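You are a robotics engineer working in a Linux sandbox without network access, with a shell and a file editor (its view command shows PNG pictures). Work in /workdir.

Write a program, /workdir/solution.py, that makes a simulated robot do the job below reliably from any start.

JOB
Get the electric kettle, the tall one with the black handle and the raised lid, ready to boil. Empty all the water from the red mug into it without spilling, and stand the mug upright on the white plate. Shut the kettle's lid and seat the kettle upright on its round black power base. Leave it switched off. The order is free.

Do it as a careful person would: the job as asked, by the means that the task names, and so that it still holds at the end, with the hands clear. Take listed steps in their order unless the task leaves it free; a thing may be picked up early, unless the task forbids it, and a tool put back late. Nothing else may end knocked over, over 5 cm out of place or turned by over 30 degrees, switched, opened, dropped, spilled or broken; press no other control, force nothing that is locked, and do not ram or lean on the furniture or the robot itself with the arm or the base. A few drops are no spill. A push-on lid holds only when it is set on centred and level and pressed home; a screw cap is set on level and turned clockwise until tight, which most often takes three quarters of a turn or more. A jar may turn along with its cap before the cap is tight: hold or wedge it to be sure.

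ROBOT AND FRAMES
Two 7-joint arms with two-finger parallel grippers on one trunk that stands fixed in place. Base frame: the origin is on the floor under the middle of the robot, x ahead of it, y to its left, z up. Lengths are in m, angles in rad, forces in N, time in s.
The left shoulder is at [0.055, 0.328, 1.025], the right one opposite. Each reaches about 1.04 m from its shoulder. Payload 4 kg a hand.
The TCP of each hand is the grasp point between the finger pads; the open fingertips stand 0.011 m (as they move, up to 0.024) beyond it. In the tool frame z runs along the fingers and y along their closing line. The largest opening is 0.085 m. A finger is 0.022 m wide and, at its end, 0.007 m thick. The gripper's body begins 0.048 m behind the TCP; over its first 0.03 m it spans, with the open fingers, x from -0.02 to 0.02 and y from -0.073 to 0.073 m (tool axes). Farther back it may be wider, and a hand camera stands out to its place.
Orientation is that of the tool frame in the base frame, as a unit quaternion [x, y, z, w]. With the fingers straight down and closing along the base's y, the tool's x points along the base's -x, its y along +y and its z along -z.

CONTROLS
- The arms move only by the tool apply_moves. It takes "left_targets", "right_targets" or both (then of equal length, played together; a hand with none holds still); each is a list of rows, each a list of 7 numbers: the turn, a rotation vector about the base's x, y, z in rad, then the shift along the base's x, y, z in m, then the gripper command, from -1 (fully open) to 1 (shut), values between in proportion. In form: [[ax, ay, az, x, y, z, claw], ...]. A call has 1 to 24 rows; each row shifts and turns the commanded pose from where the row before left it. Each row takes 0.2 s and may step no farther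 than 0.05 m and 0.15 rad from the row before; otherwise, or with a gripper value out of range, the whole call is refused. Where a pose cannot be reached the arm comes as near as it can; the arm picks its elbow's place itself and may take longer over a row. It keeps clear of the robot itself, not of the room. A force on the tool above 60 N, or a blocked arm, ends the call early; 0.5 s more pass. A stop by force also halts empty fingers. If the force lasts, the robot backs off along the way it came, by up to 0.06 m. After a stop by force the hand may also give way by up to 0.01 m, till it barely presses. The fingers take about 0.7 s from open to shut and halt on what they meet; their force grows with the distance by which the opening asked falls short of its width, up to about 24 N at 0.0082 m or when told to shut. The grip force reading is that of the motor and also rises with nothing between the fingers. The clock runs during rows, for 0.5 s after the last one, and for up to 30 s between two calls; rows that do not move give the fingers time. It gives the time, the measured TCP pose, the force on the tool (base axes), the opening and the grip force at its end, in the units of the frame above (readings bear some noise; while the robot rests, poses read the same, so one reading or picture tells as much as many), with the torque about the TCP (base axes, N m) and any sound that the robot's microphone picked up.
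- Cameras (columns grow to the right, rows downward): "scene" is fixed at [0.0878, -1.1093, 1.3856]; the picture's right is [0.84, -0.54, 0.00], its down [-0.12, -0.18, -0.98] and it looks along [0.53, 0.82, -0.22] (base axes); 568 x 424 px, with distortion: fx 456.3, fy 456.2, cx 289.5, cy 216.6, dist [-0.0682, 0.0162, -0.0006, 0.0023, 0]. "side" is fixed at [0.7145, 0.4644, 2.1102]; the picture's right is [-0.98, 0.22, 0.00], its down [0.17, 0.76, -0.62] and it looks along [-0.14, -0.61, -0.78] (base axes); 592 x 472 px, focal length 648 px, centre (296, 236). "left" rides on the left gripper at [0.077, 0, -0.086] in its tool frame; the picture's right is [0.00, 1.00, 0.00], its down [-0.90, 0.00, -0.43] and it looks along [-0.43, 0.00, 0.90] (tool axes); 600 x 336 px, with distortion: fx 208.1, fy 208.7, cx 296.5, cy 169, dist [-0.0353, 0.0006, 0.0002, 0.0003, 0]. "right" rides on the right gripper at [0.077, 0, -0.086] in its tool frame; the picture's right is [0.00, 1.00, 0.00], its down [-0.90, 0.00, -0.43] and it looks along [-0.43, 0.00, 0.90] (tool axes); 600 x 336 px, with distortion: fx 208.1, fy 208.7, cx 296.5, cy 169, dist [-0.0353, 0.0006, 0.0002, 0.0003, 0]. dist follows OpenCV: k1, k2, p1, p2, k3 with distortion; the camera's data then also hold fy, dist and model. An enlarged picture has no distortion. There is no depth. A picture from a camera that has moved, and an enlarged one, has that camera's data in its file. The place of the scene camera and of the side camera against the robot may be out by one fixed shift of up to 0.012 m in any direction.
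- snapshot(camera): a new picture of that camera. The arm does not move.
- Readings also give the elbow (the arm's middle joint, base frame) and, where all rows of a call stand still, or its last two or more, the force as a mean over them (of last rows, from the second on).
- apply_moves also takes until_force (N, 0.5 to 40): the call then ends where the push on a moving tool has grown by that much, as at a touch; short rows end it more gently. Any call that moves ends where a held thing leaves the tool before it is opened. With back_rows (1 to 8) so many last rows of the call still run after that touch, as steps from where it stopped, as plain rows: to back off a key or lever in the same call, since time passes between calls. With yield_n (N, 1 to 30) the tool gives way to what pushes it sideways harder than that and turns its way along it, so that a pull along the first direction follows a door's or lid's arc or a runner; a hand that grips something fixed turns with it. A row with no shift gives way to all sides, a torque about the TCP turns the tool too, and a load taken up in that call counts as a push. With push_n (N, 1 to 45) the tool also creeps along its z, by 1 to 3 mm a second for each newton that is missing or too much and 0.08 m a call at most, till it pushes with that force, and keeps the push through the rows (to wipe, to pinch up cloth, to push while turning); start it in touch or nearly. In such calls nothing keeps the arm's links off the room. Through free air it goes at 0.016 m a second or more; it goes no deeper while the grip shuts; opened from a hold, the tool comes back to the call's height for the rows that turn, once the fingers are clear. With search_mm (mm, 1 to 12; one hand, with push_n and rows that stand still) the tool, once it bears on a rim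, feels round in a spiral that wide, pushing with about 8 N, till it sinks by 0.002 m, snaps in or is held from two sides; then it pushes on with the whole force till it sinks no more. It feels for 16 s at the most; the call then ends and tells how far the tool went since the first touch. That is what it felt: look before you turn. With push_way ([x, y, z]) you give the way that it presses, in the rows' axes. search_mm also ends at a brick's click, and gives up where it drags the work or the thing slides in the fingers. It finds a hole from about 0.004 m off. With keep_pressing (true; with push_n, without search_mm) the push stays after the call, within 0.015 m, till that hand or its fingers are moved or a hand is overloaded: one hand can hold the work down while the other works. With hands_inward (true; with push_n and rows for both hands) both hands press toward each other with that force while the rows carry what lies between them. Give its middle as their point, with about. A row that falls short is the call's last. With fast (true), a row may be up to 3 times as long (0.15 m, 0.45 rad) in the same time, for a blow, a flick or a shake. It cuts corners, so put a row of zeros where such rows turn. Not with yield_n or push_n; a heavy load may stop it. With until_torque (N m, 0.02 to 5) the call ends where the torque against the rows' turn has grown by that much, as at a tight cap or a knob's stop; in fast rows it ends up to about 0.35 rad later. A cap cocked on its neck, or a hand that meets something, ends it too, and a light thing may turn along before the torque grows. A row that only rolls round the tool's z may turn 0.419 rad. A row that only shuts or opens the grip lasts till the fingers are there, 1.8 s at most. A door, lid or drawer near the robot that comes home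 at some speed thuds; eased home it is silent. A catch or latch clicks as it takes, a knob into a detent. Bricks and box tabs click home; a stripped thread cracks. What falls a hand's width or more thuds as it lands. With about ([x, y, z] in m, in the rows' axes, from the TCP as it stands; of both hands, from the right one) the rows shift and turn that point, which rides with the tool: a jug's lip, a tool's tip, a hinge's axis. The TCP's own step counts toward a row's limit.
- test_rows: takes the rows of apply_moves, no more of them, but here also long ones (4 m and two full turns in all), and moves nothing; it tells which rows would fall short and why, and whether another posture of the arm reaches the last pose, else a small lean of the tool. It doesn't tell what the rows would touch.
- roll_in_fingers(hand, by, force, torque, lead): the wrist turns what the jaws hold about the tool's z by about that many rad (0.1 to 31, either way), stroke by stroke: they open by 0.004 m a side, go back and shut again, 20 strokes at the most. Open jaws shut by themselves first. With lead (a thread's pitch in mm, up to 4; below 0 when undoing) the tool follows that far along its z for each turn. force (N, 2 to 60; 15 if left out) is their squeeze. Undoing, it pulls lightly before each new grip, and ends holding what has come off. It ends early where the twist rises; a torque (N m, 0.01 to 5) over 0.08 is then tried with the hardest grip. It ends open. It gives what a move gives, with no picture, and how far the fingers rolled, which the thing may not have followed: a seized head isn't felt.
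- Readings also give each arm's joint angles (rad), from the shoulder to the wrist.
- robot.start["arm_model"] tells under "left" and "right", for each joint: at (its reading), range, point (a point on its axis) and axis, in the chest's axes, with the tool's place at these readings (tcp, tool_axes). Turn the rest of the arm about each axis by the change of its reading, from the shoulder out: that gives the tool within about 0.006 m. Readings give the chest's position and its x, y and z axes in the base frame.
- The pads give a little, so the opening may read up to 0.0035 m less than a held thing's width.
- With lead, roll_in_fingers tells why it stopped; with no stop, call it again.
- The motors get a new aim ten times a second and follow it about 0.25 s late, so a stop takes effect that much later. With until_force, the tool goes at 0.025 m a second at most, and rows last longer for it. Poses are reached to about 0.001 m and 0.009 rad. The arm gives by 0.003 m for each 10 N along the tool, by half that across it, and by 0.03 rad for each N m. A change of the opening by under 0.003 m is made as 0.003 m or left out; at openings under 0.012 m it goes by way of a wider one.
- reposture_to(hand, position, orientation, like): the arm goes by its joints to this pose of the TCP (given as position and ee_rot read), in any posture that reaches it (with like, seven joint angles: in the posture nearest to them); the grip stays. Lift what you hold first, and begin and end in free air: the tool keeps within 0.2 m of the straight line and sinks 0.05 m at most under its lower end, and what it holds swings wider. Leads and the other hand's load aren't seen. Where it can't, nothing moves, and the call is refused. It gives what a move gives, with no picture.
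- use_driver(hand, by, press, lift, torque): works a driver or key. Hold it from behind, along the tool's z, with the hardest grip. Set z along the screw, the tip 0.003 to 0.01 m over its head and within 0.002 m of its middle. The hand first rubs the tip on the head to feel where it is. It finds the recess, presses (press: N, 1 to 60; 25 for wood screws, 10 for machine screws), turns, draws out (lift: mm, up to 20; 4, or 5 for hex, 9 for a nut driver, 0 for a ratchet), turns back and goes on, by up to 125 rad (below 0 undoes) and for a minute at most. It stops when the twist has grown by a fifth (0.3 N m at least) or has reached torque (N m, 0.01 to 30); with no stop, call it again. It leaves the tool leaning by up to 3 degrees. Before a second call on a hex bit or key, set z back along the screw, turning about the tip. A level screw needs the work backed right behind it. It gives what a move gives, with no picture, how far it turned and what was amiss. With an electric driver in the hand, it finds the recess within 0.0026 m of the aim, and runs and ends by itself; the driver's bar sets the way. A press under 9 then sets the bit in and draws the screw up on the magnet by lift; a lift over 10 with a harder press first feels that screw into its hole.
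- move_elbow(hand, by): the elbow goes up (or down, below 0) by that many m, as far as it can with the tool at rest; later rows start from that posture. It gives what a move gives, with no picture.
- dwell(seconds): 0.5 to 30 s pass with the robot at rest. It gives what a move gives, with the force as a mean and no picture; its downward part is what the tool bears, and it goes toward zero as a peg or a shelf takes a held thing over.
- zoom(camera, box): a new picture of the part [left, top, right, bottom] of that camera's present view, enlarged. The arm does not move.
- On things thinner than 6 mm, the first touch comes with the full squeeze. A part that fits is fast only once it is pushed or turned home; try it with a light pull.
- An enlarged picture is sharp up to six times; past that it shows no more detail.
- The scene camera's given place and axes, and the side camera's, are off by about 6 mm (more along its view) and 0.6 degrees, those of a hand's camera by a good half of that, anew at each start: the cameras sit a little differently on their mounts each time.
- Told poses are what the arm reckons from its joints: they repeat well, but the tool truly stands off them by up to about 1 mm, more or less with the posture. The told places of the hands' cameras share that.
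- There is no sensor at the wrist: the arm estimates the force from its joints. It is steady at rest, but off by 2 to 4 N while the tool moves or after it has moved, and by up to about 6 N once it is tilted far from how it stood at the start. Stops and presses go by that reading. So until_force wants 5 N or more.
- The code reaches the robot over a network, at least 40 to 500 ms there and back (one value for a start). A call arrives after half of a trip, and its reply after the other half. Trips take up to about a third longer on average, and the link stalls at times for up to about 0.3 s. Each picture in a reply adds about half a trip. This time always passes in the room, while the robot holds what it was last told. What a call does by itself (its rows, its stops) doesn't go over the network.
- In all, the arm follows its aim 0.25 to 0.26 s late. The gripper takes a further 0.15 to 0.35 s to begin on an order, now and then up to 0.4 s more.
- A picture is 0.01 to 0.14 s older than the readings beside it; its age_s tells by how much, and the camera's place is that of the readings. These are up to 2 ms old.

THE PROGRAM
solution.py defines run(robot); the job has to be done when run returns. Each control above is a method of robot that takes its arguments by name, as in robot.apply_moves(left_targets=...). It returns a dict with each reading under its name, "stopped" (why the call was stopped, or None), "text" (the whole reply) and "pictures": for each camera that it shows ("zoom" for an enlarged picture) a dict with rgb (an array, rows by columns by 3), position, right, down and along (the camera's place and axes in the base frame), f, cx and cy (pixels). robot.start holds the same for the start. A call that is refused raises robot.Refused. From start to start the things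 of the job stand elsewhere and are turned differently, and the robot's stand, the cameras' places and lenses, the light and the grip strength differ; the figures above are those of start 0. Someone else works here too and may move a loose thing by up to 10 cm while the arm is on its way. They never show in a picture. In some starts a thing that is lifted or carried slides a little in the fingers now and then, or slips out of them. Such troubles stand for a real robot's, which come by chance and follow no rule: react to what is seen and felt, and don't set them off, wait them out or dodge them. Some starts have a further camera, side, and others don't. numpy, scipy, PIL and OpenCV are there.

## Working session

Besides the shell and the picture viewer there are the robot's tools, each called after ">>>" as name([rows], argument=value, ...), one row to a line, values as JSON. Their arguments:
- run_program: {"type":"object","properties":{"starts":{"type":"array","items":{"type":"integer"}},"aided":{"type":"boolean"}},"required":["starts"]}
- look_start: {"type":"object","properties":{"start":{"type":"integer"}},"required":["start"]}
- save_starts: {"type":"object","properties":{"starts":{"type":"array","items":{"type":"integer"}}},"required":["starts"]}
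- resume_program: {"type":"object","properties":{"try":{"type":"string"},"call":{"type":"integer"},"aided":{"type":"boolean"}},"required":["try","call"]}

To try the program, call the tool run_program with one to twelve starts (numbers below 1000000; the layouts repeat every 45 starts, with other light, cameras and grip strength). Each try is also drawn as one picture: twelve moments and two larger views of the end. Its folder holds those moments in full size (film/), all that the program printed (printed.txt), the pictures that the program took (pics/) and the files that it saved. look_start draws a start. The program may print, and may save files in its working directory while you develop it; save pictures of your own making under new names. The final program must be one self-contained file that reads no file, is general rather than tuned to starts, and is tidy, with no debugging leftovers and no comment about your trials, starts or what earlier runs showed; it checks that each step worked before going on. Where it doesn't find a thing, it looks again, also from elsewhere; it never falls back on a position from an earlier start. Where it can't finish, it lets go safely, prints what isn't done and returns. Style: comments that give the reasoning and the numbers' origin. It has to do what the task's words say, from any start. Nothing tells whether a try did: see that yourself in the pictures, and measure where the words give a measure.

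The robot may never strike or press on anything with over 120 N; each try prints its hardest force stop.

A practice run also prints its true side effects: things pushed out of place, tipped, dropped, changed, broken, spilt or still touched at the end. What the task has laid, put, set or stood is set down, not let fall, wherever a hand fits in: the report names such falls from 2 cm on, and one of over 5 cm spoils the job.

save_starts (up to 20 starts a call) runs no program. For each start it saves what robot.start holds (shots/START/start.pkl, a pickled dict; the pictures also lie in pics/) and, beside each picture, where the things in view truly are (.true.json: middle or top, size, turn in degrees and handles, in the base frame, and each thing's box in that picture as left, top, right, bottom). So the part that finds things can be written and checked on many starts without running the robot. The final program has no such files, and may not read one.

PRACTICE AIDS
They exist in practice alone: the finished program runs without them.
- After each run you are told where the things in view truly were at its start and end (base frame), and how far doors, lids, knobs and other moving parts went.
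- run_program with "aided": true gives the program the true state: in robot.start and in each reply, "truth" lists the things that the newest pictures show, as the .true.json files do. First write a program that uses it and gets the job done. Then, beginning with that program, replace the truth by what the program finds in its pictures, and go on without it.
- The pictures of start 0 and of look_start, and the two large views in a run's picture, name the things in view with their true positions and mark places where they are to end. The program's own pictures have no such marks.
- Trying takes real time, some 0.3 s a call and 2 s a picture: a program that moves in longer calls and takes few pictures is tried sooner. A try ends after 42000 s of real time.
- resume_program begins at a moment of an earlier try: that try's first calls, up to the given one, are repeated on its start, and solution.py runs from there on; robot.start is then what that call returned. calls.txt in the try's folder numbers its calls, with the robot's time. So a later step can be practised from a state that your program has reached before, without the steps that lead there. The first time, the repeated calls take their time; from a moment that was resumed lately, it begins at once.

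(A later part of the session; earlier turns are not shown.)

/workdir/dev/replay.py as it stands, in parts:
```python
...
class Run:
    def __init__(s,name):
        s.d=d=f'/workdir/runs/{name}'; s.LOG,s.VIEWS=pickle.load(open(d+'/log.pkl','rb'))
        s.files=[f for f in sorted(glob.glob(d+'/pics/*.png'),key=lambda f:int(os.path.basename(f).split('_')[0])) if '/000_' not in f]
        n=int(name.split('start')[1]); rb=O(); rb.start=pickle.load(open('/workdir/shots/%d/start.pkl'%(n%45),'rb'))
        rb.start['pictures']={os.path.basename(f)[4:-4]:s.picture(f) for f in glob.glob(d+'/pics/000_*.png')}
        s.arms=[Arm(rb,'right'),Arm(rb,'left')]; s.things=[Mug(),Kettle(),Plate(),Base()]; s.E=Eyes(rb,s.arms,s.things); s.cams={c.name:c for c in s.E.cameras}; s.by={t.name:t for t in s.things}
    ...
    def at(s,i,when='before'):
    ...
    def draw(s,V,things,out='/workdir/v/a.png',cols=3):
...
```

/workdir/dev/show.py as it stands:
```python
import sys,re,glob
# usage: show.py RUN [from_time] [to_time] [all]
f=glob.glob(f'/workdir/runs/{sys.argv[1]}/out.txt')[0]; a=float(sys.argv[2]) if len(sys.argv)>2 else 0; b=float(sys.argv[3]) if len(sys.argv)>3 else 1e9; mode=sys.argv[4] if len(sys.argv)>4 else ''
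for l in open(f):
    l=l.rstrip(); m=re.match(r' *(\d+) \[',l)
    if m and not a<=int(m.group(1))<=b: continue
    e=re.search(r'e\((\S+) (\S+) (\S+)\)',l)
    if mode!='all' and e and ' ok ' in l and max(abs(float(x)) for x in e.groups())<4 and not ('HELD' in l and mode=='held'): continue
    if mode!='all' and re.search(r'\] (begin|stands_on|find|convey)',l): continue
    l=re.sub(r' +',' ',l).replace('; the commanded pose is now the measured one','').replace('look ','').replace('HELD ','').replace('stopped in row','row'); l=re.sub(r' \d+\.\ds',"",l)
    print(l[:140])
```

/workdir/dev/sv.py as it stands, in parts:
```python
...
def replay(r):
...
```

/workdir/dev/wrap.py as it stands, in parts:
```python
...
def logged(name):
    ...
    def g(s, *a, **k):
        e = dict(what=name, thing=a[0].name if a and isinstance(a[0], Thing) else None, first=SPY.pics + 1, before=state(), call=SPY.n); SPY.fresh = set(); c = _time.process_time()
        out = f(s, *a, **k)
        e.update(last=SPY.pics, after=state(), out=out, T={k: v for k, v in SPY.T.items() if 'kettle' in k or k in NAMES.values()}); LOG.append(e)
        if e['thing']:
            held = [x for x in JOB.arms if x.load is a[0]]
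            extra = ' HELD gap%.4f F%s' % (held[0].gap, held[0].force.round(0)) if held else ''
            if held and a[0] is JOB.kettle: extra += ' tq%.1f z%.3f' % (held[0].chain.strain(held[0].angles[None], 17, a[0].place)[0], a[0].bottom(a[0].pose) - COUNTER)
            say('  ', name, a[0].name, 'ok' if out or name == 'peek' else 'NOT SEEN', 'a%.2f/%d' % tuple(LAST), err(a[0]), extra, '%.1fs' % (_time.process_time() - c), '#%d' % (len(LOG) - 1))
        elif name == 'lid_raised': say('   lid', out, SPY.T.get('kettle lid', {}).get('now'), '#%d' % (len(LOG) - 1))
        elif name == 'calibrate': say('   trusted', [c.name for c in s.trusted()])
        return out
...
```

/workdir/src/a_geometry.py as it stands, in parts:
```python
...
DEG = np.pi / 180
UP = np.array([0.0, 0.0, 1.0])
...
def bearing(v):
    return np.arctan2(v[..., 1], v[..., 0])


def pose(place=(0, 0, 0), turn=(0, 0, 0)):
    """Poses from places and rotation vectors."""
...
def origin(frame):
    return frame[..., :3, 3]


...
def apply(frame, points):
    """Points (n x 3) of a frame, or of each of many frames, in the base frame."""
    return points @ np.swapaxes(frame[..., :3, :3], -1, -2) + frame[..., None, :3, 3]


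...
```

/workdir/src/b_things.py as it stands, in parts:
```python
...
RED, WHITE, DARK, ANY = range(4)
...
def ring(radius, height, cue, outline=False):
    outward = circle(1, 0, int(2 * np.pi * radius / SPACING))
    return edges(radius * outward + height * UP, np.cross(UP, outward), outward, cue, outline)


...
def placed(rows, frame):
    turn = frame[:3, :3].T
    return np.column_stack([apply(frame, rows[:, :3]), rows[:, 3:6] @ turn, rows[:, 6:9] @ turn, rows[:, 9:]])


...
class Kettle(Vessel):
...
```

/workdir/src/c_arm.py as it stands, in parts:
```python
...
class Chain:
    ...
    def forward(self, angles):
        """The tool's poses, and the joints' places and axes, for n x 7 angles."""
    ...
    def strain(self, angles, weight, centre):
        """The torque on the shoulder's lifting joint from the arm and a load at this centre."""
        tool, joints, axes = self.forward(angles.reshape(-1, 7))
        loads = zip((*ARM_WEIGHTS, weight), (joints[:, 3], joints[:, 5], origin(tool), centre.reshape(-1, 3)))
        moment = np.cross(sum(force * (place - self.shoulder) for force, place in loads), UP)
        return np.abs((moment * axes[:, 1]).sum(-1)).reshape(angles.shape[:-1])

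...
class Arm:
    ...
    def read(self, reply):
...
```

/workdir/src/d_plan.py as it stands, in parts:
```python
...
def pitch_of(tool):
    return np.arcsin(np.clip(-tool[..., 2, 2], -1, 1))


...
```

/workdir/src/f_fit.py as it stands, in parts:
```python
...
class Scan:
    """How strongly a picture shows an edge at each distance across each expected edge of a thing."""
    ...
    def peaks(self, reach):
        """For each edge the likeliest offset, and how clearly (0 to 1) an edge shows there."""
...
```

```bash
cd /workdir && cat > v/l14.py <<'E'
exec(open('/workdir/dev/replay.py').read())
r=Run('024_start14'); e,V=r.at(43); k=r.things[1]
for k.lid in (Kettle.RAISED,0):
    scans=[Scan(v,k,r.things,0.004) for v in V]
    print(k.lid,[(v.camera.name,len(s.points),round(float((c*(np.abs(o)<.003)-.4).sum()),1)) for v,s in zip(V,scans) for o,c in [s.peaks(.002)]])
k.lid=Kettle.RAISED; r.draw(V,[k])
E
python3 v/l14.py
```

```text
1.4311699866353502 [('scene', 432, 186.6), ('left', 413, 147.4), ('side', 414, 179.6)]
0 [('scene', 476, 191.4), ('left', 400, 140.8), ('side', 458, 192.9)]
```

View /workdir/v/a.png

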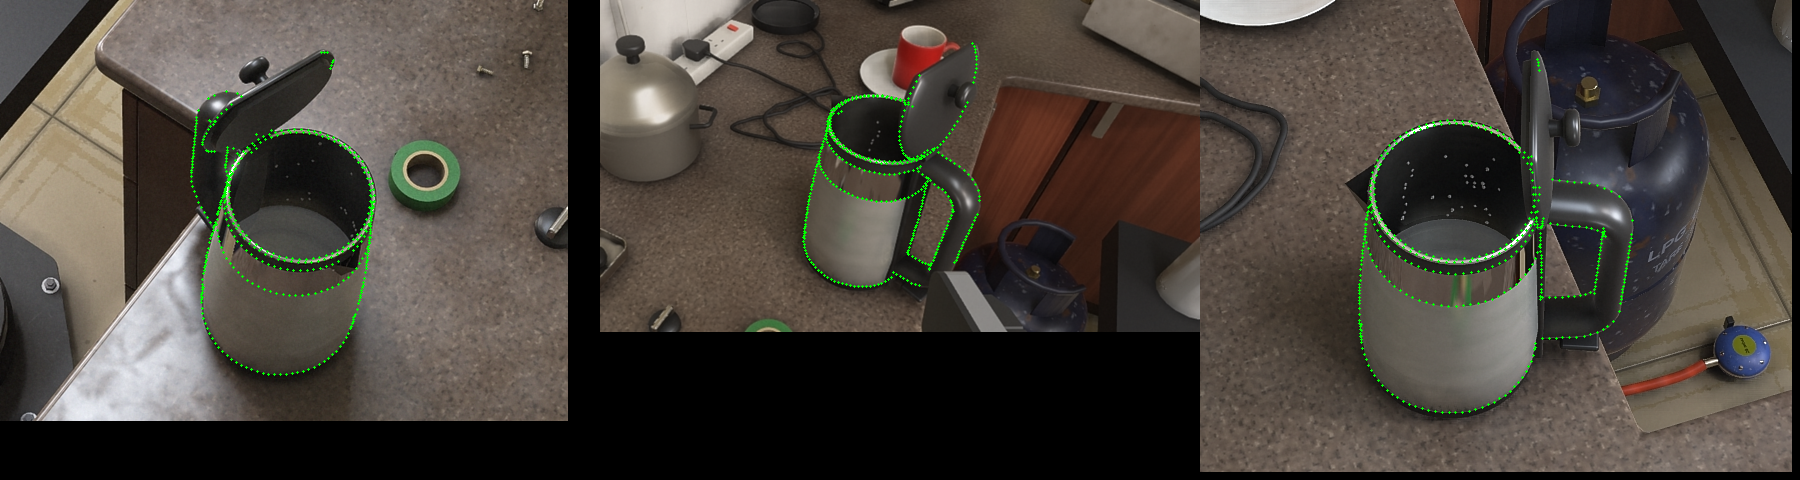

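```bash
cd /workdir && ls runs | tr '\n' ' '; cat > v/lids.py <<'E'
exec(open('/workdir/dev/replay.py').read())
class Lid(Thing):
    def __init__(s,k,up): s.k=k; s.pose=k.pose; s.up=up
    def solid(s,p): return np.ones(p.shape[:-1])
    def edges(s,eye):
        if s.up:
            lid=ring(0.057,0,ANY); return placed(lid[(lid[:,0]>-0.043)&(lid[:,0]<0.03)],pose(Kettle.HINGE,[0,Kettle.RAISED,0])@pose([-0.057,0,0]))
for d in sorted(glob.glob('/workdir/runs/02[234]_start*')):
    if not os.path.exists(d+'/log.pkl'): continue
    r=Run(os.path.basename(d)); n=0
    for i,e in enumerate(r.LOG):
        if e['what']!='lid_raised': continue
        n+=1
        if n>3: break
        e,V=r.at(i); k=r.things[1]; out=[]
        L=Lid(k,1); tot=[]
        for v in V:
            s=Scan(v,L,[t for t in r.things if t is not k],0.004); o,c=s.peaks(.002); a=c*(np.abs(o)<.003); tot.append(a)
            out.append('%s %d %.2f'%(v.camera.name,len(a),a.mean() if len(a) else 0))
        tot=np.concatenate(tot)
        print(os.path.basename(d),i,'%5.1f'%e['T']['kettle lid']['now'],e['out'],'%.2f'%tot.mean(),out)
E
python3 v/lids.py
```

```text
004_start3 005_start27 006_start27 007_start27 009_start15 009_start36 009_start38 009_start7 010_start38 011_start27 012_start0 013_start0 014_start10 014_start28 014_start35 015_start0 016_start0 017_start0 018_start1 018_start2 018_start3 018_start4 019_start0 019_start1 019_start2 019_start4 020_start2 021_start11 021_start13 021_start19 021_start23 021_start25 021_start36 021_start37 021_start39 021_start5 021_start6 021_start8 021_start9 022_start0 022_start1 022_start10 022_start13 022_start2 022_start20 022_start27 022_start30 022_start36 022_start4 022_start5 022_start7 023_start11 023_start12 023_start16 023_start17 023_start2 023_start20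 023_start29 023_start3 023_start31 023_start34 023_start42 023_start9 024_start0 024_start1 024_start12 024_start13 024_start14 024_start2 024_start21 024_start28 024_start34 024_start36 024_start5 024_start8 022_start0 62  81.9 True 0.86 ['scene 32 0.97', 'left 32 0.79', 'side 32 0.80']
022_start0 66   3.0 False 0.13 ['scene 32 0.01', 'right 9 0.11', 'left 32 0.18', 'side 32 0.20']
022_start0 70  -0.0 False 0.15 ['scene 32 0.01', 'right 19 0.26', 'left 32 0.18', 'side 32 0.19']
022_start1 114  81.9 True 0.77 ['scene 19 0.72', 'left 32 0.65', 'side 32 0.91']
022_start1 118   2.9 False 0.33 ['scene 10 0.70', 'right 0 0.00', 'left 32 0.34', 'side 32 0.20']
022_start1 122  -0.0 False 0.30 ['scene 10 0.64', 'right 13 0.11', 'left 32 0.38', 'side 32 0.19']
022_start10 45  81.9 True 0.59 ['scene 32 0.50', 'left 32 0.68', 'side 1 0.78']
022_start10 49   2.9 False 0.21 ['scene 32 0.24', 'right 32 0.19', 'side 32 0.21']
022_start10 53  -0.0 False 0.22 ['scene 32 0.24', 'right 32 0.17', 'left 32 0.26', 'side 32 0.23']
022_start2 60  81.9 True 0.72 ['scene 20 0.52', 'right 4 0.83', 'left 32 0.82', 'side 28 0.72']
022_start2 64   3.0 False 0.32 ['scene 11 0.54', 'right 0 0.00', 'left 32 0.13', 'side 28 0.45']
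022_start2 68  -0.0 False 0.28 ['scene 0 0.00', 'right 19 0.35', 'left 32 0.14', 'side 28 0.39']
022_start20 39  81.9 True 0.54 ['scene 32 0.65', 'left 32 0.48', 'side 24 0.47']
022_start20 43   3.0 False 0.10 ['scene 32 0.06', 'left 32 0.09', 'side 24 0.16']
022_start20 47  -0.0 False 0.13 ['scene 32 0.04', 'right 24 0.32', 'left 32 0.09', 'side 24 0.14']
022_start27 45  81.9 True 0.56 ['scene 32 0.45', 'right 22 0.71', 'left 32 0.56', 'side 21 0.57']
022_start27 49   3.0 False 0.25 ['scene 32 0.26', 'right 14 0.27', 'left 32 0.05', 'side 21 0.53']
022_start27 53  -0.0 False 0.22 ['scene 32 0.25', 'right 24 0.20', 'left 32 0.05', 'side 21 0.44']
022_start30 46  81.9 True 0.58 ['scene 32 0.50', 'left 32 0.65', 'side 32 0.59']
022_start30 56   2.9 False 0.22 ['scene 32 0.13', 'right 21 0.09', 'left 32 0.30', 'side 32 0.31']
022_start30 60  -0.0 False 0.22 ['scene 32 0.13', 'right 24 0.09', 'left 32 0.29', 'side 32 0.33']
022_start36 45  81.9 True 0.72 ['right 29 0.62', 'left 32 0.77', 'side 18 0.78']
022_start36 49   3.0 False 0.15 ['right 20 0.21', 'left 32 0.15', 'side 18 0.09']
022_start36 53  -0.0 False 0.21 ['right 32 0.29', 'left 32 0.19', 'side 18 0.08']
022_start4 45  81.9 True 0.75 ['scene 21 0.88', 'left 32 0.56', 'side 32 0.86']
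022_start4 49   3.0 False 0.28 ['scene 0 0.00', 'right 32 0.46', 'side 32 0.10']
022_start4 53  -0.0 False 0.14 ['scene 32 0.25', 'right 20 0.15', 'left 32 0.06', 'side 32 0.12']
022_start5 45  81.9 True 0.87 ['scene 20 0.69', 'left 32 0.94', 'side 32 0.93']
022_start5 49   3.0 False 0.23 ['scene 20 0.17', 'left 32 0.26', 'side 32 0.23']
022_start5 53  -0.0 False 0.20 ['scene 20 0.16', 'right 32 0.18', 'left 32 0.23', 'side 32 0.23']
022_start7 45  81.9 True 0.92 ['scene 32 0.98', 'left 32 0.87', 'side 32 0.92']
022_start7 49   2.9 False 0.21 ['scene 32 0.01', 'left 32 0.25', 'side 32 0.36']
022_start7 53  -0.0 False 0.19 ['scene 32 0.01', 'right 32 0.13', 'left 32 0.26', 'side 32 0.37']
024_start0 49  81.9 True 0.91 ['scene 32 0.99', 'right 25 0.91', 'left 32 0.86', 'side 32 0.86']
024_start0 53   3.0 False 0.16 ['scene 32 0.00', 'right 9 0.10', 'left 32 0.22', 'side 32 0.29']
024_start0 57  -0.0 False 0.19 ['scene 32 0.00', 'right 32 0.25', 'left 32 0.25', 'side 32 0.28']
024_start1 53  81.9 True 0.66 ['scene 19 0.77', 'right 32 0.45', 'left 32 0.65', 'side 32 0.81']
024_start1 57   2.9 False 0.30 ['scene 10 0.72', 'right 0 0.00', 'left 32 0.28', 'side 32 0.19']
024_start1 61  -0.0 False 0.29 ['scene 10 0.54', 'right 10 0.09', 'left 32 0.36', 'side 32 0.21']
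024_start12 43  81.9 True 0.81 ['scene 19 0.53', 'right 4 0.88', 'left 32 0.82', 'side 32 0.95']
024_start12 47   2.9 False 0.15 ['scene 10 0.06', 'right 6 0.23', 'left 32 0.11', 'side 32 0.19']
024_start12 51  -0.0 False 0.13 ['scene 19 0.04', 'right 20 0.12', 'left 32 0.11', 'side 32 0.21']
024_start13 49  81.8 True 0.67 ['scene 32 0.92', 'right 32 0.76', 'left 32 0.26', 'side 22 0.79']
024_start13 53   3.0 False 0.11 ['scene 32 0.10', 'right 6 0.06', 'left 32 0.07', 'side 22 0.18']
024_start13 57  -0.0 False 0.16 ['scene 32 0.12', 'right 22 0.33', 'left 32 0.08', 'side 22 0.17']
024_start14 43  81.9 False 0.61 ['scene 25 0.79', 'left 32 0.58', 'side 23 0.46']
024_start14 49  81.9 False 0.60 ['scene 18 0.87', 'right 9 0.21', 'left 32 0.65', 'side 23 0.49']
024_start14 55  81.8 False 0.64 ['scene 17 0.87', 'right 9 0.21', 'left 32 0.71', 'side 22 0.55']
024_start2 66  81.9 True 0.66 ['scene 20 0.48', 'right 30 0.50', 'left 32 0.83', 'side 28 0.75']
024_start2 70   3.0 False 0.29 ['scene 10 0.58', 'right 7 0.06', 'left 32 0.11', 'side 28 0.45']
024_start2 74  -0.0 False 0.31 ['scene 0 0.00', 'right 11 0.55', 'left 32 0.11', 'side 28 0.43']
024_start21 43  81.8 True 0.56 ['scene 20 0.45', 'right 32 0.55', 'left 32 0.64', 'side 25 0.55']
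024_start21 47   3.0 False 0.20 ['scene 0 0.00', 'right 8 0.24', 'left 32 0.11', 'side 25 0.30']
024_start21 51  -0.0 False 0.17 ['scene 12 0.12', 'right 32 0.21', 'left 32 0.09', 'side 25 0.24']
024_start28 43  81.9 True 0.81 ['scene 25 0.82', 'left 32 0.88', 'side 32 0.73']
024_start28 47   3.0 False 0.23 ['scene 20 0.21', 'right 32 0.24', 'left 9 0.13', 'side 30 0.25']
024_start28 51  -0.0 False 0.22 ['scene 25 0.19', 'right 32 0.29', 'left 32 0.17', 'side 32 0.23']
024_start34 43  81.9 True 0.73 ['scene 20 0.54', 'right 0 0.00', 'left 32 0.63', 'side 32 0.96']
024_start34 47   3.0 False 0.18 ['scene 20 0.21', 'right 15 0.18', 'left 32 0.14', 'side 32 0.19']
024_start34 51  -0.0 False 0.21 ['scene 20 0.22', 'right 17 0.32', 'left 32 0.16', 'side 32 0.18']
024_start36 43  81.9 True 0.80 ['left 32 0.79', 'side 18 0.83']
024_start36 47   3.0 False 0.13 ['left 32 0.16', 'side 18 0.08']
024_start36 51  -0.0 False 0.21 ['right 32 0.33', 'left 32 0.16', 'side 18 0.07']
024_start5 43  81.9 True 0.89 ['scene 20 0.68', 'right 17 0.96', 'left 32 0.95', 'side 32 0.92']
024_start5 47   3.0 False 0.19 ['scene 20 0.16', 'left 32 0.19', 'side 32 0.22']
024_start5 51  -0.0 False 0.20 ['scene 20 0.15', 'right 32 0.15', 'left 32 0.24', 'side 32 0.23']
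024_start8 43  81.9 True 0.53 ['scene 0 0.00', 'right 32 0.44', 'left 32 0.49', 'side 31 0.67']
024_start8 47   2.9 False 0.16 ['scene 19 0.19', 'right 31 0.17', 'side 31 0.13']
024_start8 51  -0.0 False 0.12 ['scene 32 0.17', 'right 20 0.05', 'left 32 0.11', 'side 31 0.13']
```

```bash
cd /workdir && python3 dev/show.py 024_start21 250 270 all; echo; python3 dev/show.py 024_start8 300 680 held | grep -v 'stops so far'
```

```text
 251 [320/241] kettle ok a0.70/1410 e(0 -2 -0) y-25/-26 t3/3 gap0.0371 F[ 1. 1. -14.] tq29.4 z0.030 #62
 251 [320/241] convey right power base F [ 1. 1. -14.] gap 0.0371
 253 [326/245] kettle ok a0.68/1422 e(0 -3 -1) y-25/-25 t3/3 gap0.0371 F[ 2. 1. -14.] tq29.3 z0.045 #63
 253 [329/248] power base ok a0.64/547 e(2 -6 -1) t1/0 #64
 262 [335/252] kettle ok a0.69/1296 e(0 -3 0) y-90/-89 t2/3 gap0.0377 F[ 1. 2. -14.] tq28.9 z0.038 #65
 262 [339/256] power base ok a0.48/620 e(-0 -0 1) t2/0 #66
 269 [344/260] kettle ok a0.62/1282 e(5 -14 -1) y-153/-148 t2/5 gap0.0371 F[ -0. -2. -15.] tq32.8 z0.041 #67
 269 [350/266] power base ok a0.52/260 e(3 -4 -1) t0/0 #68
 269 [350/266] peek power base ok a0.52/260 e(3 -4 -1) t0/0 #69
 269 [350/266] RETRY the power base has moved [ -0. -2. -15.] 0.0371
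 269 [350/266] seat_kettle
 269 [350/266] convey right power base F [ -0. -2. -15.] gap 0.0371
Done: mug emptied and on the plate, lid shut, kettle on its base.

 322 [248/178] > appl heard: click
 326 [254/182] lid False -0.0 #51
 326 [254/182] seat_kettle
 326 [262/190] on seat [-0.279 0.58 -0.009] tilt 0.8 False
 326 [276/204] plan right cost 4.8 az 99 pitch 14
 383 [298/219] lift right F [-0. -3. -0.] gap 0.0379
 386 [303/223] kettle ok a0.67/1108 e(1 0 1) y4/5 t4/4 gap0.0420 F[ 1. -2. -17.] tq26.3 z0.006 #62
 390 [308/227] kettle ok a0.66/1076 e(1 0 -1) y3/4 t5/5 gap0.0420 F[ 1. -2. -16.] tq26.3 z0.021 #63
 395 [314/231] kettle ok a0.66/1091 e(1 0 -0) y3/3 t4/5 gap0.0420 F[ 0. -1. -17.] tq26.3 z0.044 #64
 402 [318/234] > appl row 10 (right hand): the arm was blocked
 402 [318/234] RETRY row 10 (right hand): the arm was blocked [ 1. -1. -16.] 0.042
 402 [318/234] seat_kettle
 402 [318/234] put_back right F [ 1. -1. -16.] gap 0.042
 406 [319/234] > appl row 12 (right hand): the arm was blocked
 409 [320/234] release right F [ 0. -2. -14.] gap 0.0388
 423 [329/238] RETRY no way found to carry it on [ 1. -1. -1.] 0.0552
 423 [329/238] seat_kettle
 423 [336/245] on seat [-0.281 0.579 -0.009] tilt 0.9 False
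 423 [349/258] plan right cost 3.5 az 95 pitch 22
 463 [372/273] lift right F [ 0. -2. -1.] gap 0.0379
 466 [377/277] kettle ok a0.64/952 e(1 0 -1) y3/3 t3/3 gap0.0405 F[ -0. -1. -16.] tq25.2 z0.021 #77
 471 [383/281] kettle ok a0.64/953 e(0 0 -0) y3/3 t3/3 gap0.0405 F[ 0. -2. -17.] tq25.2 z0.046 #78
 484 [392/288] kettle ok a0.70/1145 e(0 -0 -0) y-84/-84 t3/3 gap0.0405 F[ 1. -1. -16.] tq18.7 z0.046 #80
 496 [398/292] RETRY the arm fell short [ -2. 1. -15.] 0.0405
 496 [398/292] seat_kettle
 496 [398/292] put_back right F [ -2. 1. -15.] gap 0.0405
 516 [402/292] release right F [ 1. -1. -13.] gap 0.0379
 529 [411/296] RETRY no way found to carry it on [ 1. -2. -1.] 0.0556
 529 [411/296] seat_kettle
 529 [418/303] on seat [-0.261 0.613 -0.017] tilt 0.0 False
 529 [431/316] plan right cost 2.4 az 79 pitch 14
 568 [453/331] lift right F [ 2. -2. 4.] gap 0.0379
 572 [458/335] kettle ok a0.70/858 e(0 -0 -0) y-13/-13 t4/4 gap0.0416 F[ 0. -2. -18.] tq23.3 z0.017 #93
 577 [464/339] kettle ok a0.71/848 e(1 -0 -1) y-13/-13 t4/4 gap0.0416 F[ 1. -2. -18.] tq23.2 z0.045 #94
 589 [473/346] kettle ok a0.67/1182 e(1 -1 -0) y-95/-95 t4/4 gap0.0416 F[ 1. -0. -15.] tq24.4 z0.045 #96
 597 [477/349] > appl row 13 (right hand): the arm was blocked
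 597 [477/349] RETRY row 13 (right hand): the arm was blocked [ -2. 0. -10.] 0.0412
 597 [477/349] seat_kettle
 599 [483/353] kettle ok a0.58/1257 e(1 -1 -0) y-140/-140 t8/8 gap0.0412 F[ -2. 0. -16.] tq30.0 z0.033 #98
 599 [487/357] RETRY the kettle has slid in the fingers [ -2. 0. -16.] 0.0412
 599 [487/357] seat_kettle
 606 [493/361] kettle ok a0.61/1252 e(1 -1 -1) y-140/-140 t8/8 gap0.0412 F[ -1. 1. -17.] tq29.9 z0.044 #100
 613 [502/369] kettle ok a0.59/1210 e(0 -0 -1) y-155/-156 t8/8 gap0.0412 F[ -2. -1. -16.] tq29.4 z0.040 #102
 620 [510/376] kettle ok a0.60/1174 e(1 -1 -0) y-170/-170 t8/8 gap0.0412 F[ -3. -0. -16.] tq31.1 z0.052 #104
 620 [513/379] end pose: tilt 8 yaw -170 [ 0.001 -0.001 0.024] q [ 0.1 0.9 1.2 1.3 -0.6 0.3 -0.7]
 620 [513/379] set_down right F [ -3. -0. -16.] gap 0.0412
 628 [518/383] kettle ok a0.27/1236 e(1 -1 -0) y-170/-169 t7/7 gap0.0412 F[ -4. -1. -17.] tq33.6 z0.037 #106
 642 [522/383] release right F [-6. 1. -2.] gap 0.0377
 658 [538/394] on seat [-0.004 0.001 0.002] tilt 1.6 True
 667 [540/394] place_mug
 667 [546/400] on seat [-0. -0. -0.] tilt 0.4 True
 667 [546/400] seat_kettle
 667 [554/408] on seat [-0.004 0.002 0.002] tilt 1.4 True
Done: mug emptied and on the plate, lid shut, kettle on its base.
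 667 [554/408] end
```

```bash
cd /workdir && python3 dev/show.py 024_start5 290 500 held | grep -v 'stops so far'; echo; python3 dev/show.py 024_start1 100 200 held | grep -v 'stops so far'; echo ...;  python3 dev/show.py 024_start1 380 600 held | grep -v 'stops so far'
```

```text
 335 [312/235] lift right F [ 2. -1. 2.] gap 0.0384
 338 [317/239] kettle ok a0.68/1161 e(-0 -1 0) y79/79 t4/4 gap0.0420 F[ 2. -0. -15.] tq34.5 z0.016 #62
 338 [317/239] put_back right F [ 2. -0. -15.] gap 0.042
 344 [318/239] release right F [ 2. 1. -6.] gap 0.0395
 359 [327/243] RETRY no way found to carry it on [ 2. -1. 3.] 0.0553
 359 [327/243] seat_kettle
 359 [335/251] on seat [-0.333 0.421 -0.013] tilt 0.4 False
 359 [349/265] plan right cost 3.0 az -15 pitch 14
 411 [371/280] lift right F [ 1. -2. 1.] gap 0.0384
 415 [376/284] kettle ok a0.67/1157 e(-1 -1 1) y77/77 t5/6 gap0.0435 F[ 3. 1. -16.] tq31.5 z0.012 #74
 419 [381/288] kettle ok a0.66/1147 e(0 -2 0) y77/77 t5/6 gap0.0435 F[ 3. 0. -14.] tq31.5 z0.030 #75
 424 [387/292] kettle ok a0.65/1144 e(-0 -2 0) y77/77 t5/6 gap0.0435 F[ 2. 0. -16.] tq31.5 z0.047 #76
 432 [395/299] kettle ok a0.68/1031 e(-0 0 1) y89/89 t5/5 gap0.0431 F[ 2. -1. -14.] tq30.7 z0.048 #78
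 441 [402/305] kettle ok a0.72/1196 e(-1 2 1) y100/99 t5/6 gap0.0431 F[ 3. 1. -15.] tq33.4 z0.049 #80
 441 [405/308] end pose: tilt 5 yaw 100 [ 0. -0. 0.022] q [ 0.6 1. 1.3 1.4 0.9 -0.8 -1.2]
 441 [405/308] set_down right F [ 3. 1. -15.] gap 0.0431
 448 [410/312] kettle ok a0.73/1169 e(-1 2 1) y100/100 t5/5 gap0.0431 F[ 2. 0. -13.] tq36.1 z0.017 #82
 458 [413/312] release right F [1. 2. 2.] gap 0.0395
 472 [429/323] on seat [-0. -0.001 0. ] tilt 0.3 True
 486 [430/323] place_mug
 486 [438/331] on seat [-0. 0.001 -0. ] tilt 0.1 True
 486 [438/331] seat_kettle
 486 [446/339] on seat [ 0. -0.002 -0. ] tilt 0.2 True
Done: mug emptied and on the plate, lid shut, kettle on its base.
 486 [446/339] end

 110 [82/63] release right F [ 0. -1. 1.] gap 0.0772
 121 [93/69] plan right cost 4.0 az 44 pitch 35
 156 [114/82] lift right F [-2. -0. 1.] gap 0.0144
 158 [118/85] mug ok a0.76/268 e(-0 1 0) y-54/-54 t3/3 gap0.0136 F[-1. 0. -6.] #22
 158 [118/85] put_back right F [-1. 0. -6.] gap 0.0136
 162 [119/85] release right F [-1. -0. -5.] gap 0.0136
 174 [128/89] RETRY no way found to carry it on [ 0. -1. -2.] 0.024
 174 [128/89] empty_mug
 174 [143/104] plan right cost 3.5 az 48 pitch 35
Done: mug emptied and on the plate, lid shut, kettle on its base.
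...
 419 [365/272] lift right F [-2. -0. -1.] gap 0.0376
 422 [370/276] kettle ok a0.74/1339 e(0 1 0) y-169/-168 t2/2 gap0.0376 F[ 1. 0. -18.] tq18.8 z0.031 #72
 427 [376/280] kettle ok a0.74/1341 e(-0 1 -0) y-169/-168 t2/3 gap0.0376 F[ 0. -0. -19.] tq18.2 z0.058 #73
 434 [384/287] kettle ok a0.70/1347 e(0 0 -0) y165/165 t4/4 gap0.0408 F[ 0. 1. -19.] tq14.8 z0.041 #75
 434 [387/290] RETRY the kettle has slid in the fingers [ 0. 1. -19.] 0.0408
 434 [387/290] seat_kettle
 440 [393/294] kettle ok a0.70/1342 e(-1 0 0) y165/165 t4/4 gap0.0404 F[ 0. -1. -18.] tq14.6 z0.049 #77
 447 [401/301] kettle ok a0.62/1372 e(-1 -0 0) y151/151 t5/5 gap0.0404 F[ 0. 1. -18.] tq15.4 z0.050 #79
 455 [409/308] kettle ok a0.73/1285 e(-0 0 1) y131/131 t6/6 gap0.0376 F[ 1. -0. -18.] tq17.9 z0.048 #81
 455 [412/311] end pose: tilt 4 yaw 130 [ 0.001 -0.001 0.019] q [-1. 0.4 -0.8 2.1 1.1 -0.8 -0.1]
 455 [412/311] set_down right F [ 1. -0. -18.] gap 0.0376
 462 [417/315] kettle ok a0.72/1282 e(-1 0 -0) y136/136 t7/7 gap0.0372 F[ -0. 0. -18.] tq20.6 z0.034 #83
 471 [419/315] release right F [ 0. 0. -4.] gap 0.0364
 486 [435/326] on seat [ 0.002 -0.008 0.002] tilt 1.2 False
 486 [435/326] RETRY the kettle does not stand well on the power base [-0. -1. -1.] 0.0548
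 486 [435/326] seat_kettle
 486 [442/333] on seat [ 0.002 -0.007 0.002] tilt 1.2 True
 497 [444/333] place_mug
 497 [452/341] on seat [-0.003 -0.001 -0. ] tilt 0.1 True
 497 [452/341] seat_kettle
 497 [460/349] on seat [ 0.003 -0.008 0.002] tilt 1.3 False
 497 [476/365] power base ok a0.50/409 e(1 -4 -7) t1/5 #96
 497 [476/365] plan right cost 0.0 az 39 pitch 9
 541 [499/380] lift right F [-0. 0. -2.] gap 0.0376
 545 [504/384] kettle ok a0.72/1254 e(-1 0 0) y132/132 t2/1 gap0.0368 F[ 0. -0. -18.] tq22.0 z0.055 #101
 549 [510/388] kettle ok a0.72/1255 e(-0 0 0) y132/132 t2/1 gap0.0368 F[ 0. -0. -19.] tq22.0 z0.055 #102
 549 [513/391] peek power base ok a0.43/322 e(-0 -3 -8) t1/6 #103
 555 [518/395] kettle ok a0.73/1262 e(-0 1 1) y131/131 t2/1 gap0.0372 F[ 2. -0. -18.] tq20.6 z0.055 #104
 555 [521/398] peek power base ok a0.46/330 e(-1 -2 -8) t1/6 #105
 560 [526/402] kettle ok a0.73/1275 e(-0 -0 0) y130/130 t2/1 gap0.0372 F[ 1. -0. -18.] tq19.1 z0.045 #106
 560 [529/405] peek power base ok a0.48/339 e(-2 -1 -8) t1/6 #107
 560 [529/405] end pose: tilt 2 yaw 130 [-0. 0. 0.019] q [-1.1 0.5 -0.8 2. 1.5 -0.8 -0.3]
 560 [529/405] set_down right F [ 1. -0. -18.] gap 0.0372
 567 [534/409] kettle ok a0.71/1309 e(-0 1 0) y130/129 t2/2 gap0.0372 F[ 0. 0. -17.] tq21.6 z0.029 #108
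 575 [537/409] release right F [-2. 2. -0.] gap 0.036
 589 [553/420] peek power base ok a0.58/278 e(1 -4 -6) t1/4 #111
 589 [553/420] on seat [0.001 0.005 0.006] tilt 4.8 True
Done: mug emptied and on the plate, lid shut, kettle on its base.
 589 [553/420] end
```

```bash
cd /workdir && ls runs/024_start8 runs/024_start8/film; sed -n '314,321p;396,403p;475,478p' runs/024_start8/calls.txt | cut -c1-260; cat runs/024_start8/printed.txt | head
```

```text
runs/024_start8:
calls.txt
film
film.png
log.pkl
out.txt
pics
printed.txt
solution.py

runs/024_start8/film:
00_0s.png
01_22s.png
02_42s.png
03_91s.png
04_115s.png
05_164s.png
06_206s.png
07_253s.png
08_324s.png
09_446s.png
10_551s.png
11_675s.png
314 396.9 s zoom
315 397.9 s zoom
316 398.5 s zoom
317 399.0 s zoom
318 401.9 s apply_moves
319 405.9 s apply_moves
320 408.9 s apply_moves
321 410.6 s apply_moves
396 488.3 s zoom
397 492.5 s apply_moves
398 496.4 s apply_moves
399 501.6 s apply_moves
400 506.8 s apply_moves
401 511.5 s apply_moves
402 515.8 s apply_moves
403 518.0 s apply_moves
475 591.9 s zoom
476 592.4 s zoom
477 597.0 s apply_moves
478 597.5 s test_rows
```

View /workdir/runs/024_start8/film.png

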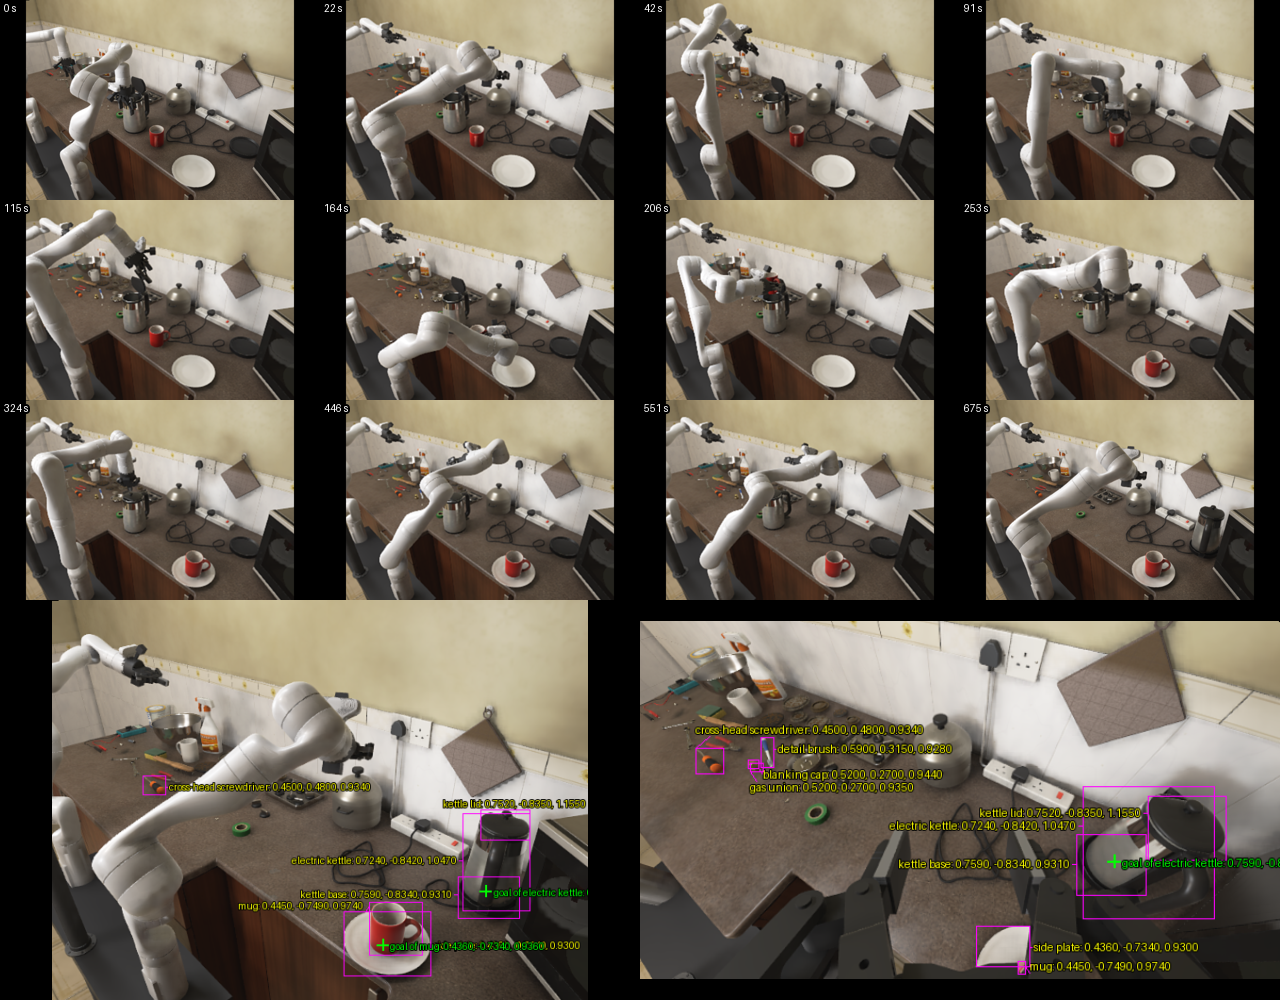

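```bash
cd /workdir && cat > v/q8.py <<'E'
exec(open('/workdir/dev/replay.py').read())
r=Run(sys.argv[1]); a=r.arms[0]; print(a.chain.low,a.chain.high)
for i in eval(sys.argv[2]):
    e=r.LOG[i]; P,q,gap,ld,hold=e['after']['arms']['right']; J=a.chain.forward(q[None])[1][0]
    k=e['after']['things']['kettle']
    print(i,e['call'],e['what'],e['thing'],'q',q.round(2),'elbow',J[3],'wrist',J[5],'tcp',origin(P),'az %.0f p %.0f'%(bearing(P[:3,2])/DEG,pitch_of(P)/DEG),'tq %.1f'%a.chain.strain(q[None],17 if ld else 0,origin(k))[0])
E
python3 v/q8.py 024_start8 "list(range(61,68))+list(range(77,84))+list(range(93,108))"
```

```text
[-3.054 -2.199 -3.054  0.035 -3.054 -2.042 -3.054] [3.054 2.199 3.054 2.531 3.054 2.042 3.054]
61 292 look kettle q [-0.74  1.13 -0.98  0.95  2.7  -1.67 -1.81] elbow [ 0.333 -0.593  1.208] wrist [ 0.644 -0.587  1.161] tcp [ 0.6   -0.289  1.087] az 99 p 14 tq 22.6
62 299 look kettle q [-0.72  1.08 -1.    1.04  2.7  -1.57 -1.83] elbow [ 0.33  -0.58   1.229] wrist [ 0.639 -0.543  1.18 ] tcp [ 0.593 -0.249  1.096] az 99 p 16 tq 26.3
63 304 look kettle q [-0.71  1.05 -1.    1.    2.71 -1.61 -1.86] elbow [ 0.328 -0.573  1.24 ] wrist [ 0.639 -0.543  1.204] tcp [ 0.592 -0.252  1.111] az 99 p 17 tq 26.3
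64 310 look kettle q [-0.71  1.03 -1.03  0.96  2.71 -1.63 -1.92] elbow [ 0.326 -0.57   1.246] wrist [ 0.638 -0.544  1.229] tcp [ 0.593 -0.252  1.134] az 99 p 18 tq 26.3
65 314 look power base q [-0.71  1.03 -1.03  0.96  2.71 -1.63 -1.92] elbow [ 0.326 -0.57   1.246] wrist [ 0.638 -0.544  1.229] tcp [ 0.593 -0.252  1.134] az 99 p 18 tq 26.3
66 321 look kettle q [-0.69  1.03 -0.88  1.02  2.69 -1.61 -1.79] elbow [ 0.331 -0.563  1.247] wrist [ 0.64  -0.543  1.19 ] tcp [ 0.591 -0.258  1.081] az 100 p 21 tq 21.7
67 329 look kettle q [-0.92  0.74 -1.03  0.88  2.4  -1.86 -2.15] elbow [ 0.224 -0.557  1.339] wrist [ 0.528 -0.607  1.405] tcp [ 0.505 -0.307  1.331] az 94 p 14 tq 17.6
77 373 look kettle q [-0.74  0.95 -0.9   1.09  2.66 -1.53 -1.82] elbow [ 0.306 -0.563  1.274] wrist [ 0.615 -0.542  1.221] tcp [ 0.592 -0.256  1.106] az 95 p 22 tq 25.2
78 379 look kettle q [-0.72  0.92 -0.9   1.05  2.63 -1.57 -1.86] elbow [ 0.304 -0.555  1.284] wrist [ 0.616 -0.541  1.246] tcp [ 0.591 -0.255  1.131] az 95 p 22 tq 25.2
79 383 look power base q [-0.72  0.92 -0.9   1.05  2.63 -1.57 -1.86] elbow [ 0.304 -0.555  1.284] wrist [ 0.616 -0.541  1.246] tcp [ 0.591 -0.255  1.131] az 95 p 22 tq 25.2
80 388 look kettle q [-1.66  0.58 -0.84  1.66  2.13 -0.76 -1.74] elbow [ 0.032 -0.555  1.38 ] wrist [ 0.255 -0.732  1.246] tcp [ 0.54  -0.69   1.131] az 8 p 22 tq 18.7
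81 392 look power base q [-1.66  0.58 -0.84  1.66  2.13 -0.76 -1.74] elbow [ 0.032 -0.555  1.38 ] wrist [ 0.255 -0.732  1.246] tcp [ 0.54  -0.69   1.131] az 8 p 22 tq 18.7
82 403 look kettle q [-0.18  0.73  0.38  1.32  1.88 -1.8  -1.4 ] elbow [ 0.338 -0.387  1.336] wrist [ 0.578 -0.541  1.204] tcp [ 0.606 -0.259  1.081] az 84 p 23 tq 21.1
83 411 look kettle q [-0.43  0.5   0.16  0.91  1.84 -1.97 -2.03] elbow [ 0.241 -0.419  1.394] wrist [ 0.507 -0.577  1.446] tcp [ 0.563 -0.296  1.33 ] az 79 p 22 tq 18.0
93 454 look kettle q [-0.76  0.8  -0.64  1.4   2.23 -1.34 -1.57] elbow [ 0.273 -0.541  1.32 ] wrist [ 0.554 -0.546  1.181] tcp [ 0.609 -0.25   1.107] az 80 p 14 tq 23.3
94 460 look kettle q [-0.75  0.76 -0.64  1.36  2.22 -1.38 -1.63] elbow [ 0.265 -0.531  1.332] wrist [ 0.555 -0.546  1.211] tcp [ 0.609 -0.251  1.135] az 80 p 14 tq 23.2
95 464 look power base q [-0.75  0.76 -0.64  1.36  2.22 -1.38 -1.63] elbow [ 0.265 -0.531  1.332] wrist [ 0.555 -0.546  1.211] tcp [ 0.609 -0.251  1.135] az 80 p 14 tq 23.2
96 469 look kettle q [-1.1   0.51 -0.55  1.76  1.27 -0.54 -1.19] elbow [ 0.146 -0.515  1.393] wrist [ 0.384 -0.615  1.213] tcp [ 0.683 -0.61   1.134] az 1 p 15 tq 24.4
97 473 look power base q [-1.1   0.51 -0.55  1.76  1.27 -0.54 -1.19] elbow [ 0.146 -0.515  1.393] wrist [ 0.384 -0.615  1.213] tcp [ 0.683 -0.61   1.134] az 1 p 15 tq 24.4
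98 479 look kettle q [-0.55  0.37  0.09  1.77  0.03 -0.17 -0.48] elbow [ 0.186 -0.414  1.417] wrist [ 0.401 -0.572  1.25 ] tcp [ 0.63  -0.745  1.133] az -37 p 22 tq 30.0
99 483 look power base q [-0.55  0.37  0.09  1.77  0.03 -0.17 -0.48] elbow [ 0.186 -0.414  1.417] wrist [ 0.401 -0.572  1.25 ] tcp [ 0.63  -0.745  1.133] az -37 p 22 tq 30.0
100 489 look kettle q [-0.56  0.36  0.09  1.74  0.03 -0.13 -0.49] elbow [ 0.182 -0.412  1.419] wrist [ 0.401 -0.573  1.26 ] tcp [ 0.629 -0.745  1.141] az -37 p 23 tq 29.9
101 493 look power base q [-0.56  0.36  0.09  1.74  0.03 -0.13 -0.49] elbow [ 0.182 -0.412  1.419] wrist [ 0.401 -0.573  1.26 ] tcp [ 0.629 -0.745  1.141] az -37 p 23 tq 29.9
102 498 look kettle q [-0.07  0.53  0.76  1.6  -0.29  0.   -0.51] elbow [ 0.275 -0.351  1.386] wrist [ 0.457 -0.575  1.261] tcp [ 0.633 -0.799  1.14 ] az -52 p 23 tq 29.4
103 502 peek power base q [-0.07  0.53  0.76  1.6  -0.29  0.   -0.51] elbow [ 0.275 -0.351  1.386] wrist [ 0.457 -0.575  1.261] tcp [ 0.633 -0.799  1.14 ] az -52 p 23 tq 29.4
104 506 look kettle q [ 0.07  0.86  1.24  1.32 -0.58  0.33 -0.65] elbow [ 0.383 -0.316  1.294] wrist [ 0.532 -0.592  1.266] tcp [ 0.645 -0.855  1.146] az -67 p 23 tq 31.1
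105 510 peek power base q [ 0.07  0.86  1.24  1.32 -0.58  0.33 -0.65] elbow [ 0.383 -0.316  1.294] wrist [ 0.532 -0.592  1.266] tcp [ 0.645 -0.855  1.146] az -67 p 23 tq 31.1
106 514 look kettle q [ 0.02  0.93  1.22  1.23 -0.6   0.34 -0.69] elbow [ 0.401 -0.334  1.272] wrist [ 0.554 -0.608  1.248] tcp [ 0.669 -0.871  1.131] az -67 p 22 tq 33.6
107 523 look kettle q [ 0.05  0.91  1.13  1.45 -0.63  0.09 -0.65] elbow [ 0.395 -0.322  1.28 ] wrist [ 0.525 -0.594  1.193] tcp [ 0.642 -0.86   1.087] az -66 p 20 tq 20.5
```

```bash
cd /workdir && cat > v/tq.py <<'E'
exec(open('/workdir/dev/replay.py').read())
import re
def torques(ch,q,W,c):
    tool,J,A=ch.forward(q[None]); tool,J,A=tool[0],J[0],A[0]
    hand=(origin(tool)-J[5])*10.1+(c-J[5])*W
    m=np.cross(hand,-UP); return np.array([m@A[4],m@A[5],np.cross((c-origin(tool))*W,-UP)@A[6]])
for d in sorted(glob.glob('/workdir/runs/02[34]_start*')):
    n=os.path.basename(d); r=Run(n); ch=r.arms[0].chain; txt=open(d+'/out.txt').read(); out=[]
    Fs=[-float(x) for x in re.findall(r'kettle ok.*HELD.*F\[ *\S+ +\S+ +(-1\d)\.\]',txt)]
    if not Fs: continue
    W=np.mean(Fs)
    for i,e in enumerate(r.LOG):
        P,q,gap,ld,hold=e['after']['arms']['right']
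        if ld=='kettle' and e['thing']=='kettle':
            k=e['after']['things']['kettle']; t=torques(ch,q,W,apply(k,np.array([[.012,0,.08]]))[0]); out.append('%d:%.1f/%.1f'%(i,abs(t[0]),abs(t[1])))
    print(n,'W %.1f'%W,'blocked',txt.count('> appl stopped in row') and len(re.findall('> appl.*blocked',txt)),' '.join(out))
E
python3 v/tq.py
```

```text
024_start0 W 17.0 blocked 0 68:6.9/0.7 69:7.0/0.1 71:1.1/1.2 73:6.9/0.7 75:6.9/0.4
024_start1 W 18.2 blocked 0 72:5.8/5.0 73:6.2/4.5 75:4.7/6.0 77:4.8/5.8 79:3.8/6.6 81:1.7/7.9 83:1.2/8.2 101:3.6/5.9 102:3.6/5.9 104:3.3/6.2 106:2.8/6.8 108:2.4/7.0
024_start12 W 16.0 blocked 0 62:1.0/7.1 63:1.2/7.1 64:1.4/7.1 66:1.2/7.0 68:1.2/7.1 70:1.3/7.1
024_start13 W 17.0 blocked 0 68:6.1/5.8 69:6.5/5.4 71:5.9/6.1 73:5.5/6.3 75:5.5/6.4
024_start2 W 15.5 blocked 0 85:2.4/6.1 86:1.0/6.4 88:1.4/7.2 90:3.4/5.8 92:3.4/5.8 94:4.7/4.5 96:6.4/3.5 98:6.3/3.4 118:6.0/3.4 119:6.1/3.0 121:6.2/2.8 123:5.5/3.6 125:4.5/4.8 127:4.6/4.6
024_start21 W 14.7 blocked 1 62:5.9/5.0 63:6.1/4.7 65:3.3/7.0 67:0.9/3.9 70:0.2/4.9 72:0.5/4.7 74:0.6/4.5 76:0.7/4.4 78:1.2/3.9 90:6.8/3.3 91:6.9/3.1 93:4.4/5.5 95:2.0/6.6 97:1.7/6.3
024_start28 W 18.5 blocked 0 62:8.3/0.1 63:8.4/0.3 65:0.9/0.5 67:8.0/1.0 69:7.9/0.8
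024_start34 W 16.0 blocked 0 62:3.6/4.2 63:3.1/4.0 65:1.2/4.1 67:1.0/3.3 69:1.3/3.4
024_start5 W 14.7 blocked 0 62:7.0/2.7 74:6.8/1.4 75:7.0/1.1 76:7.1/0.8 78:2.9/1.7 80:4.1/1.1 82:3.8/1.4
024_start8 W 16.6 blocked 3 62:7.8/1.8 63:7.7/1.6 64:7.8/1.2 77:7.5/2.0 78:7.5/1.7 80:6.1/2.6 93:7.3/3.7 94:7.5/3.3 96:4.0/6.2 98:1.4/7.8 100:1.4/7.8 102:1.4/7.8 104:1.0/7.8 106:0.9/7.8
```

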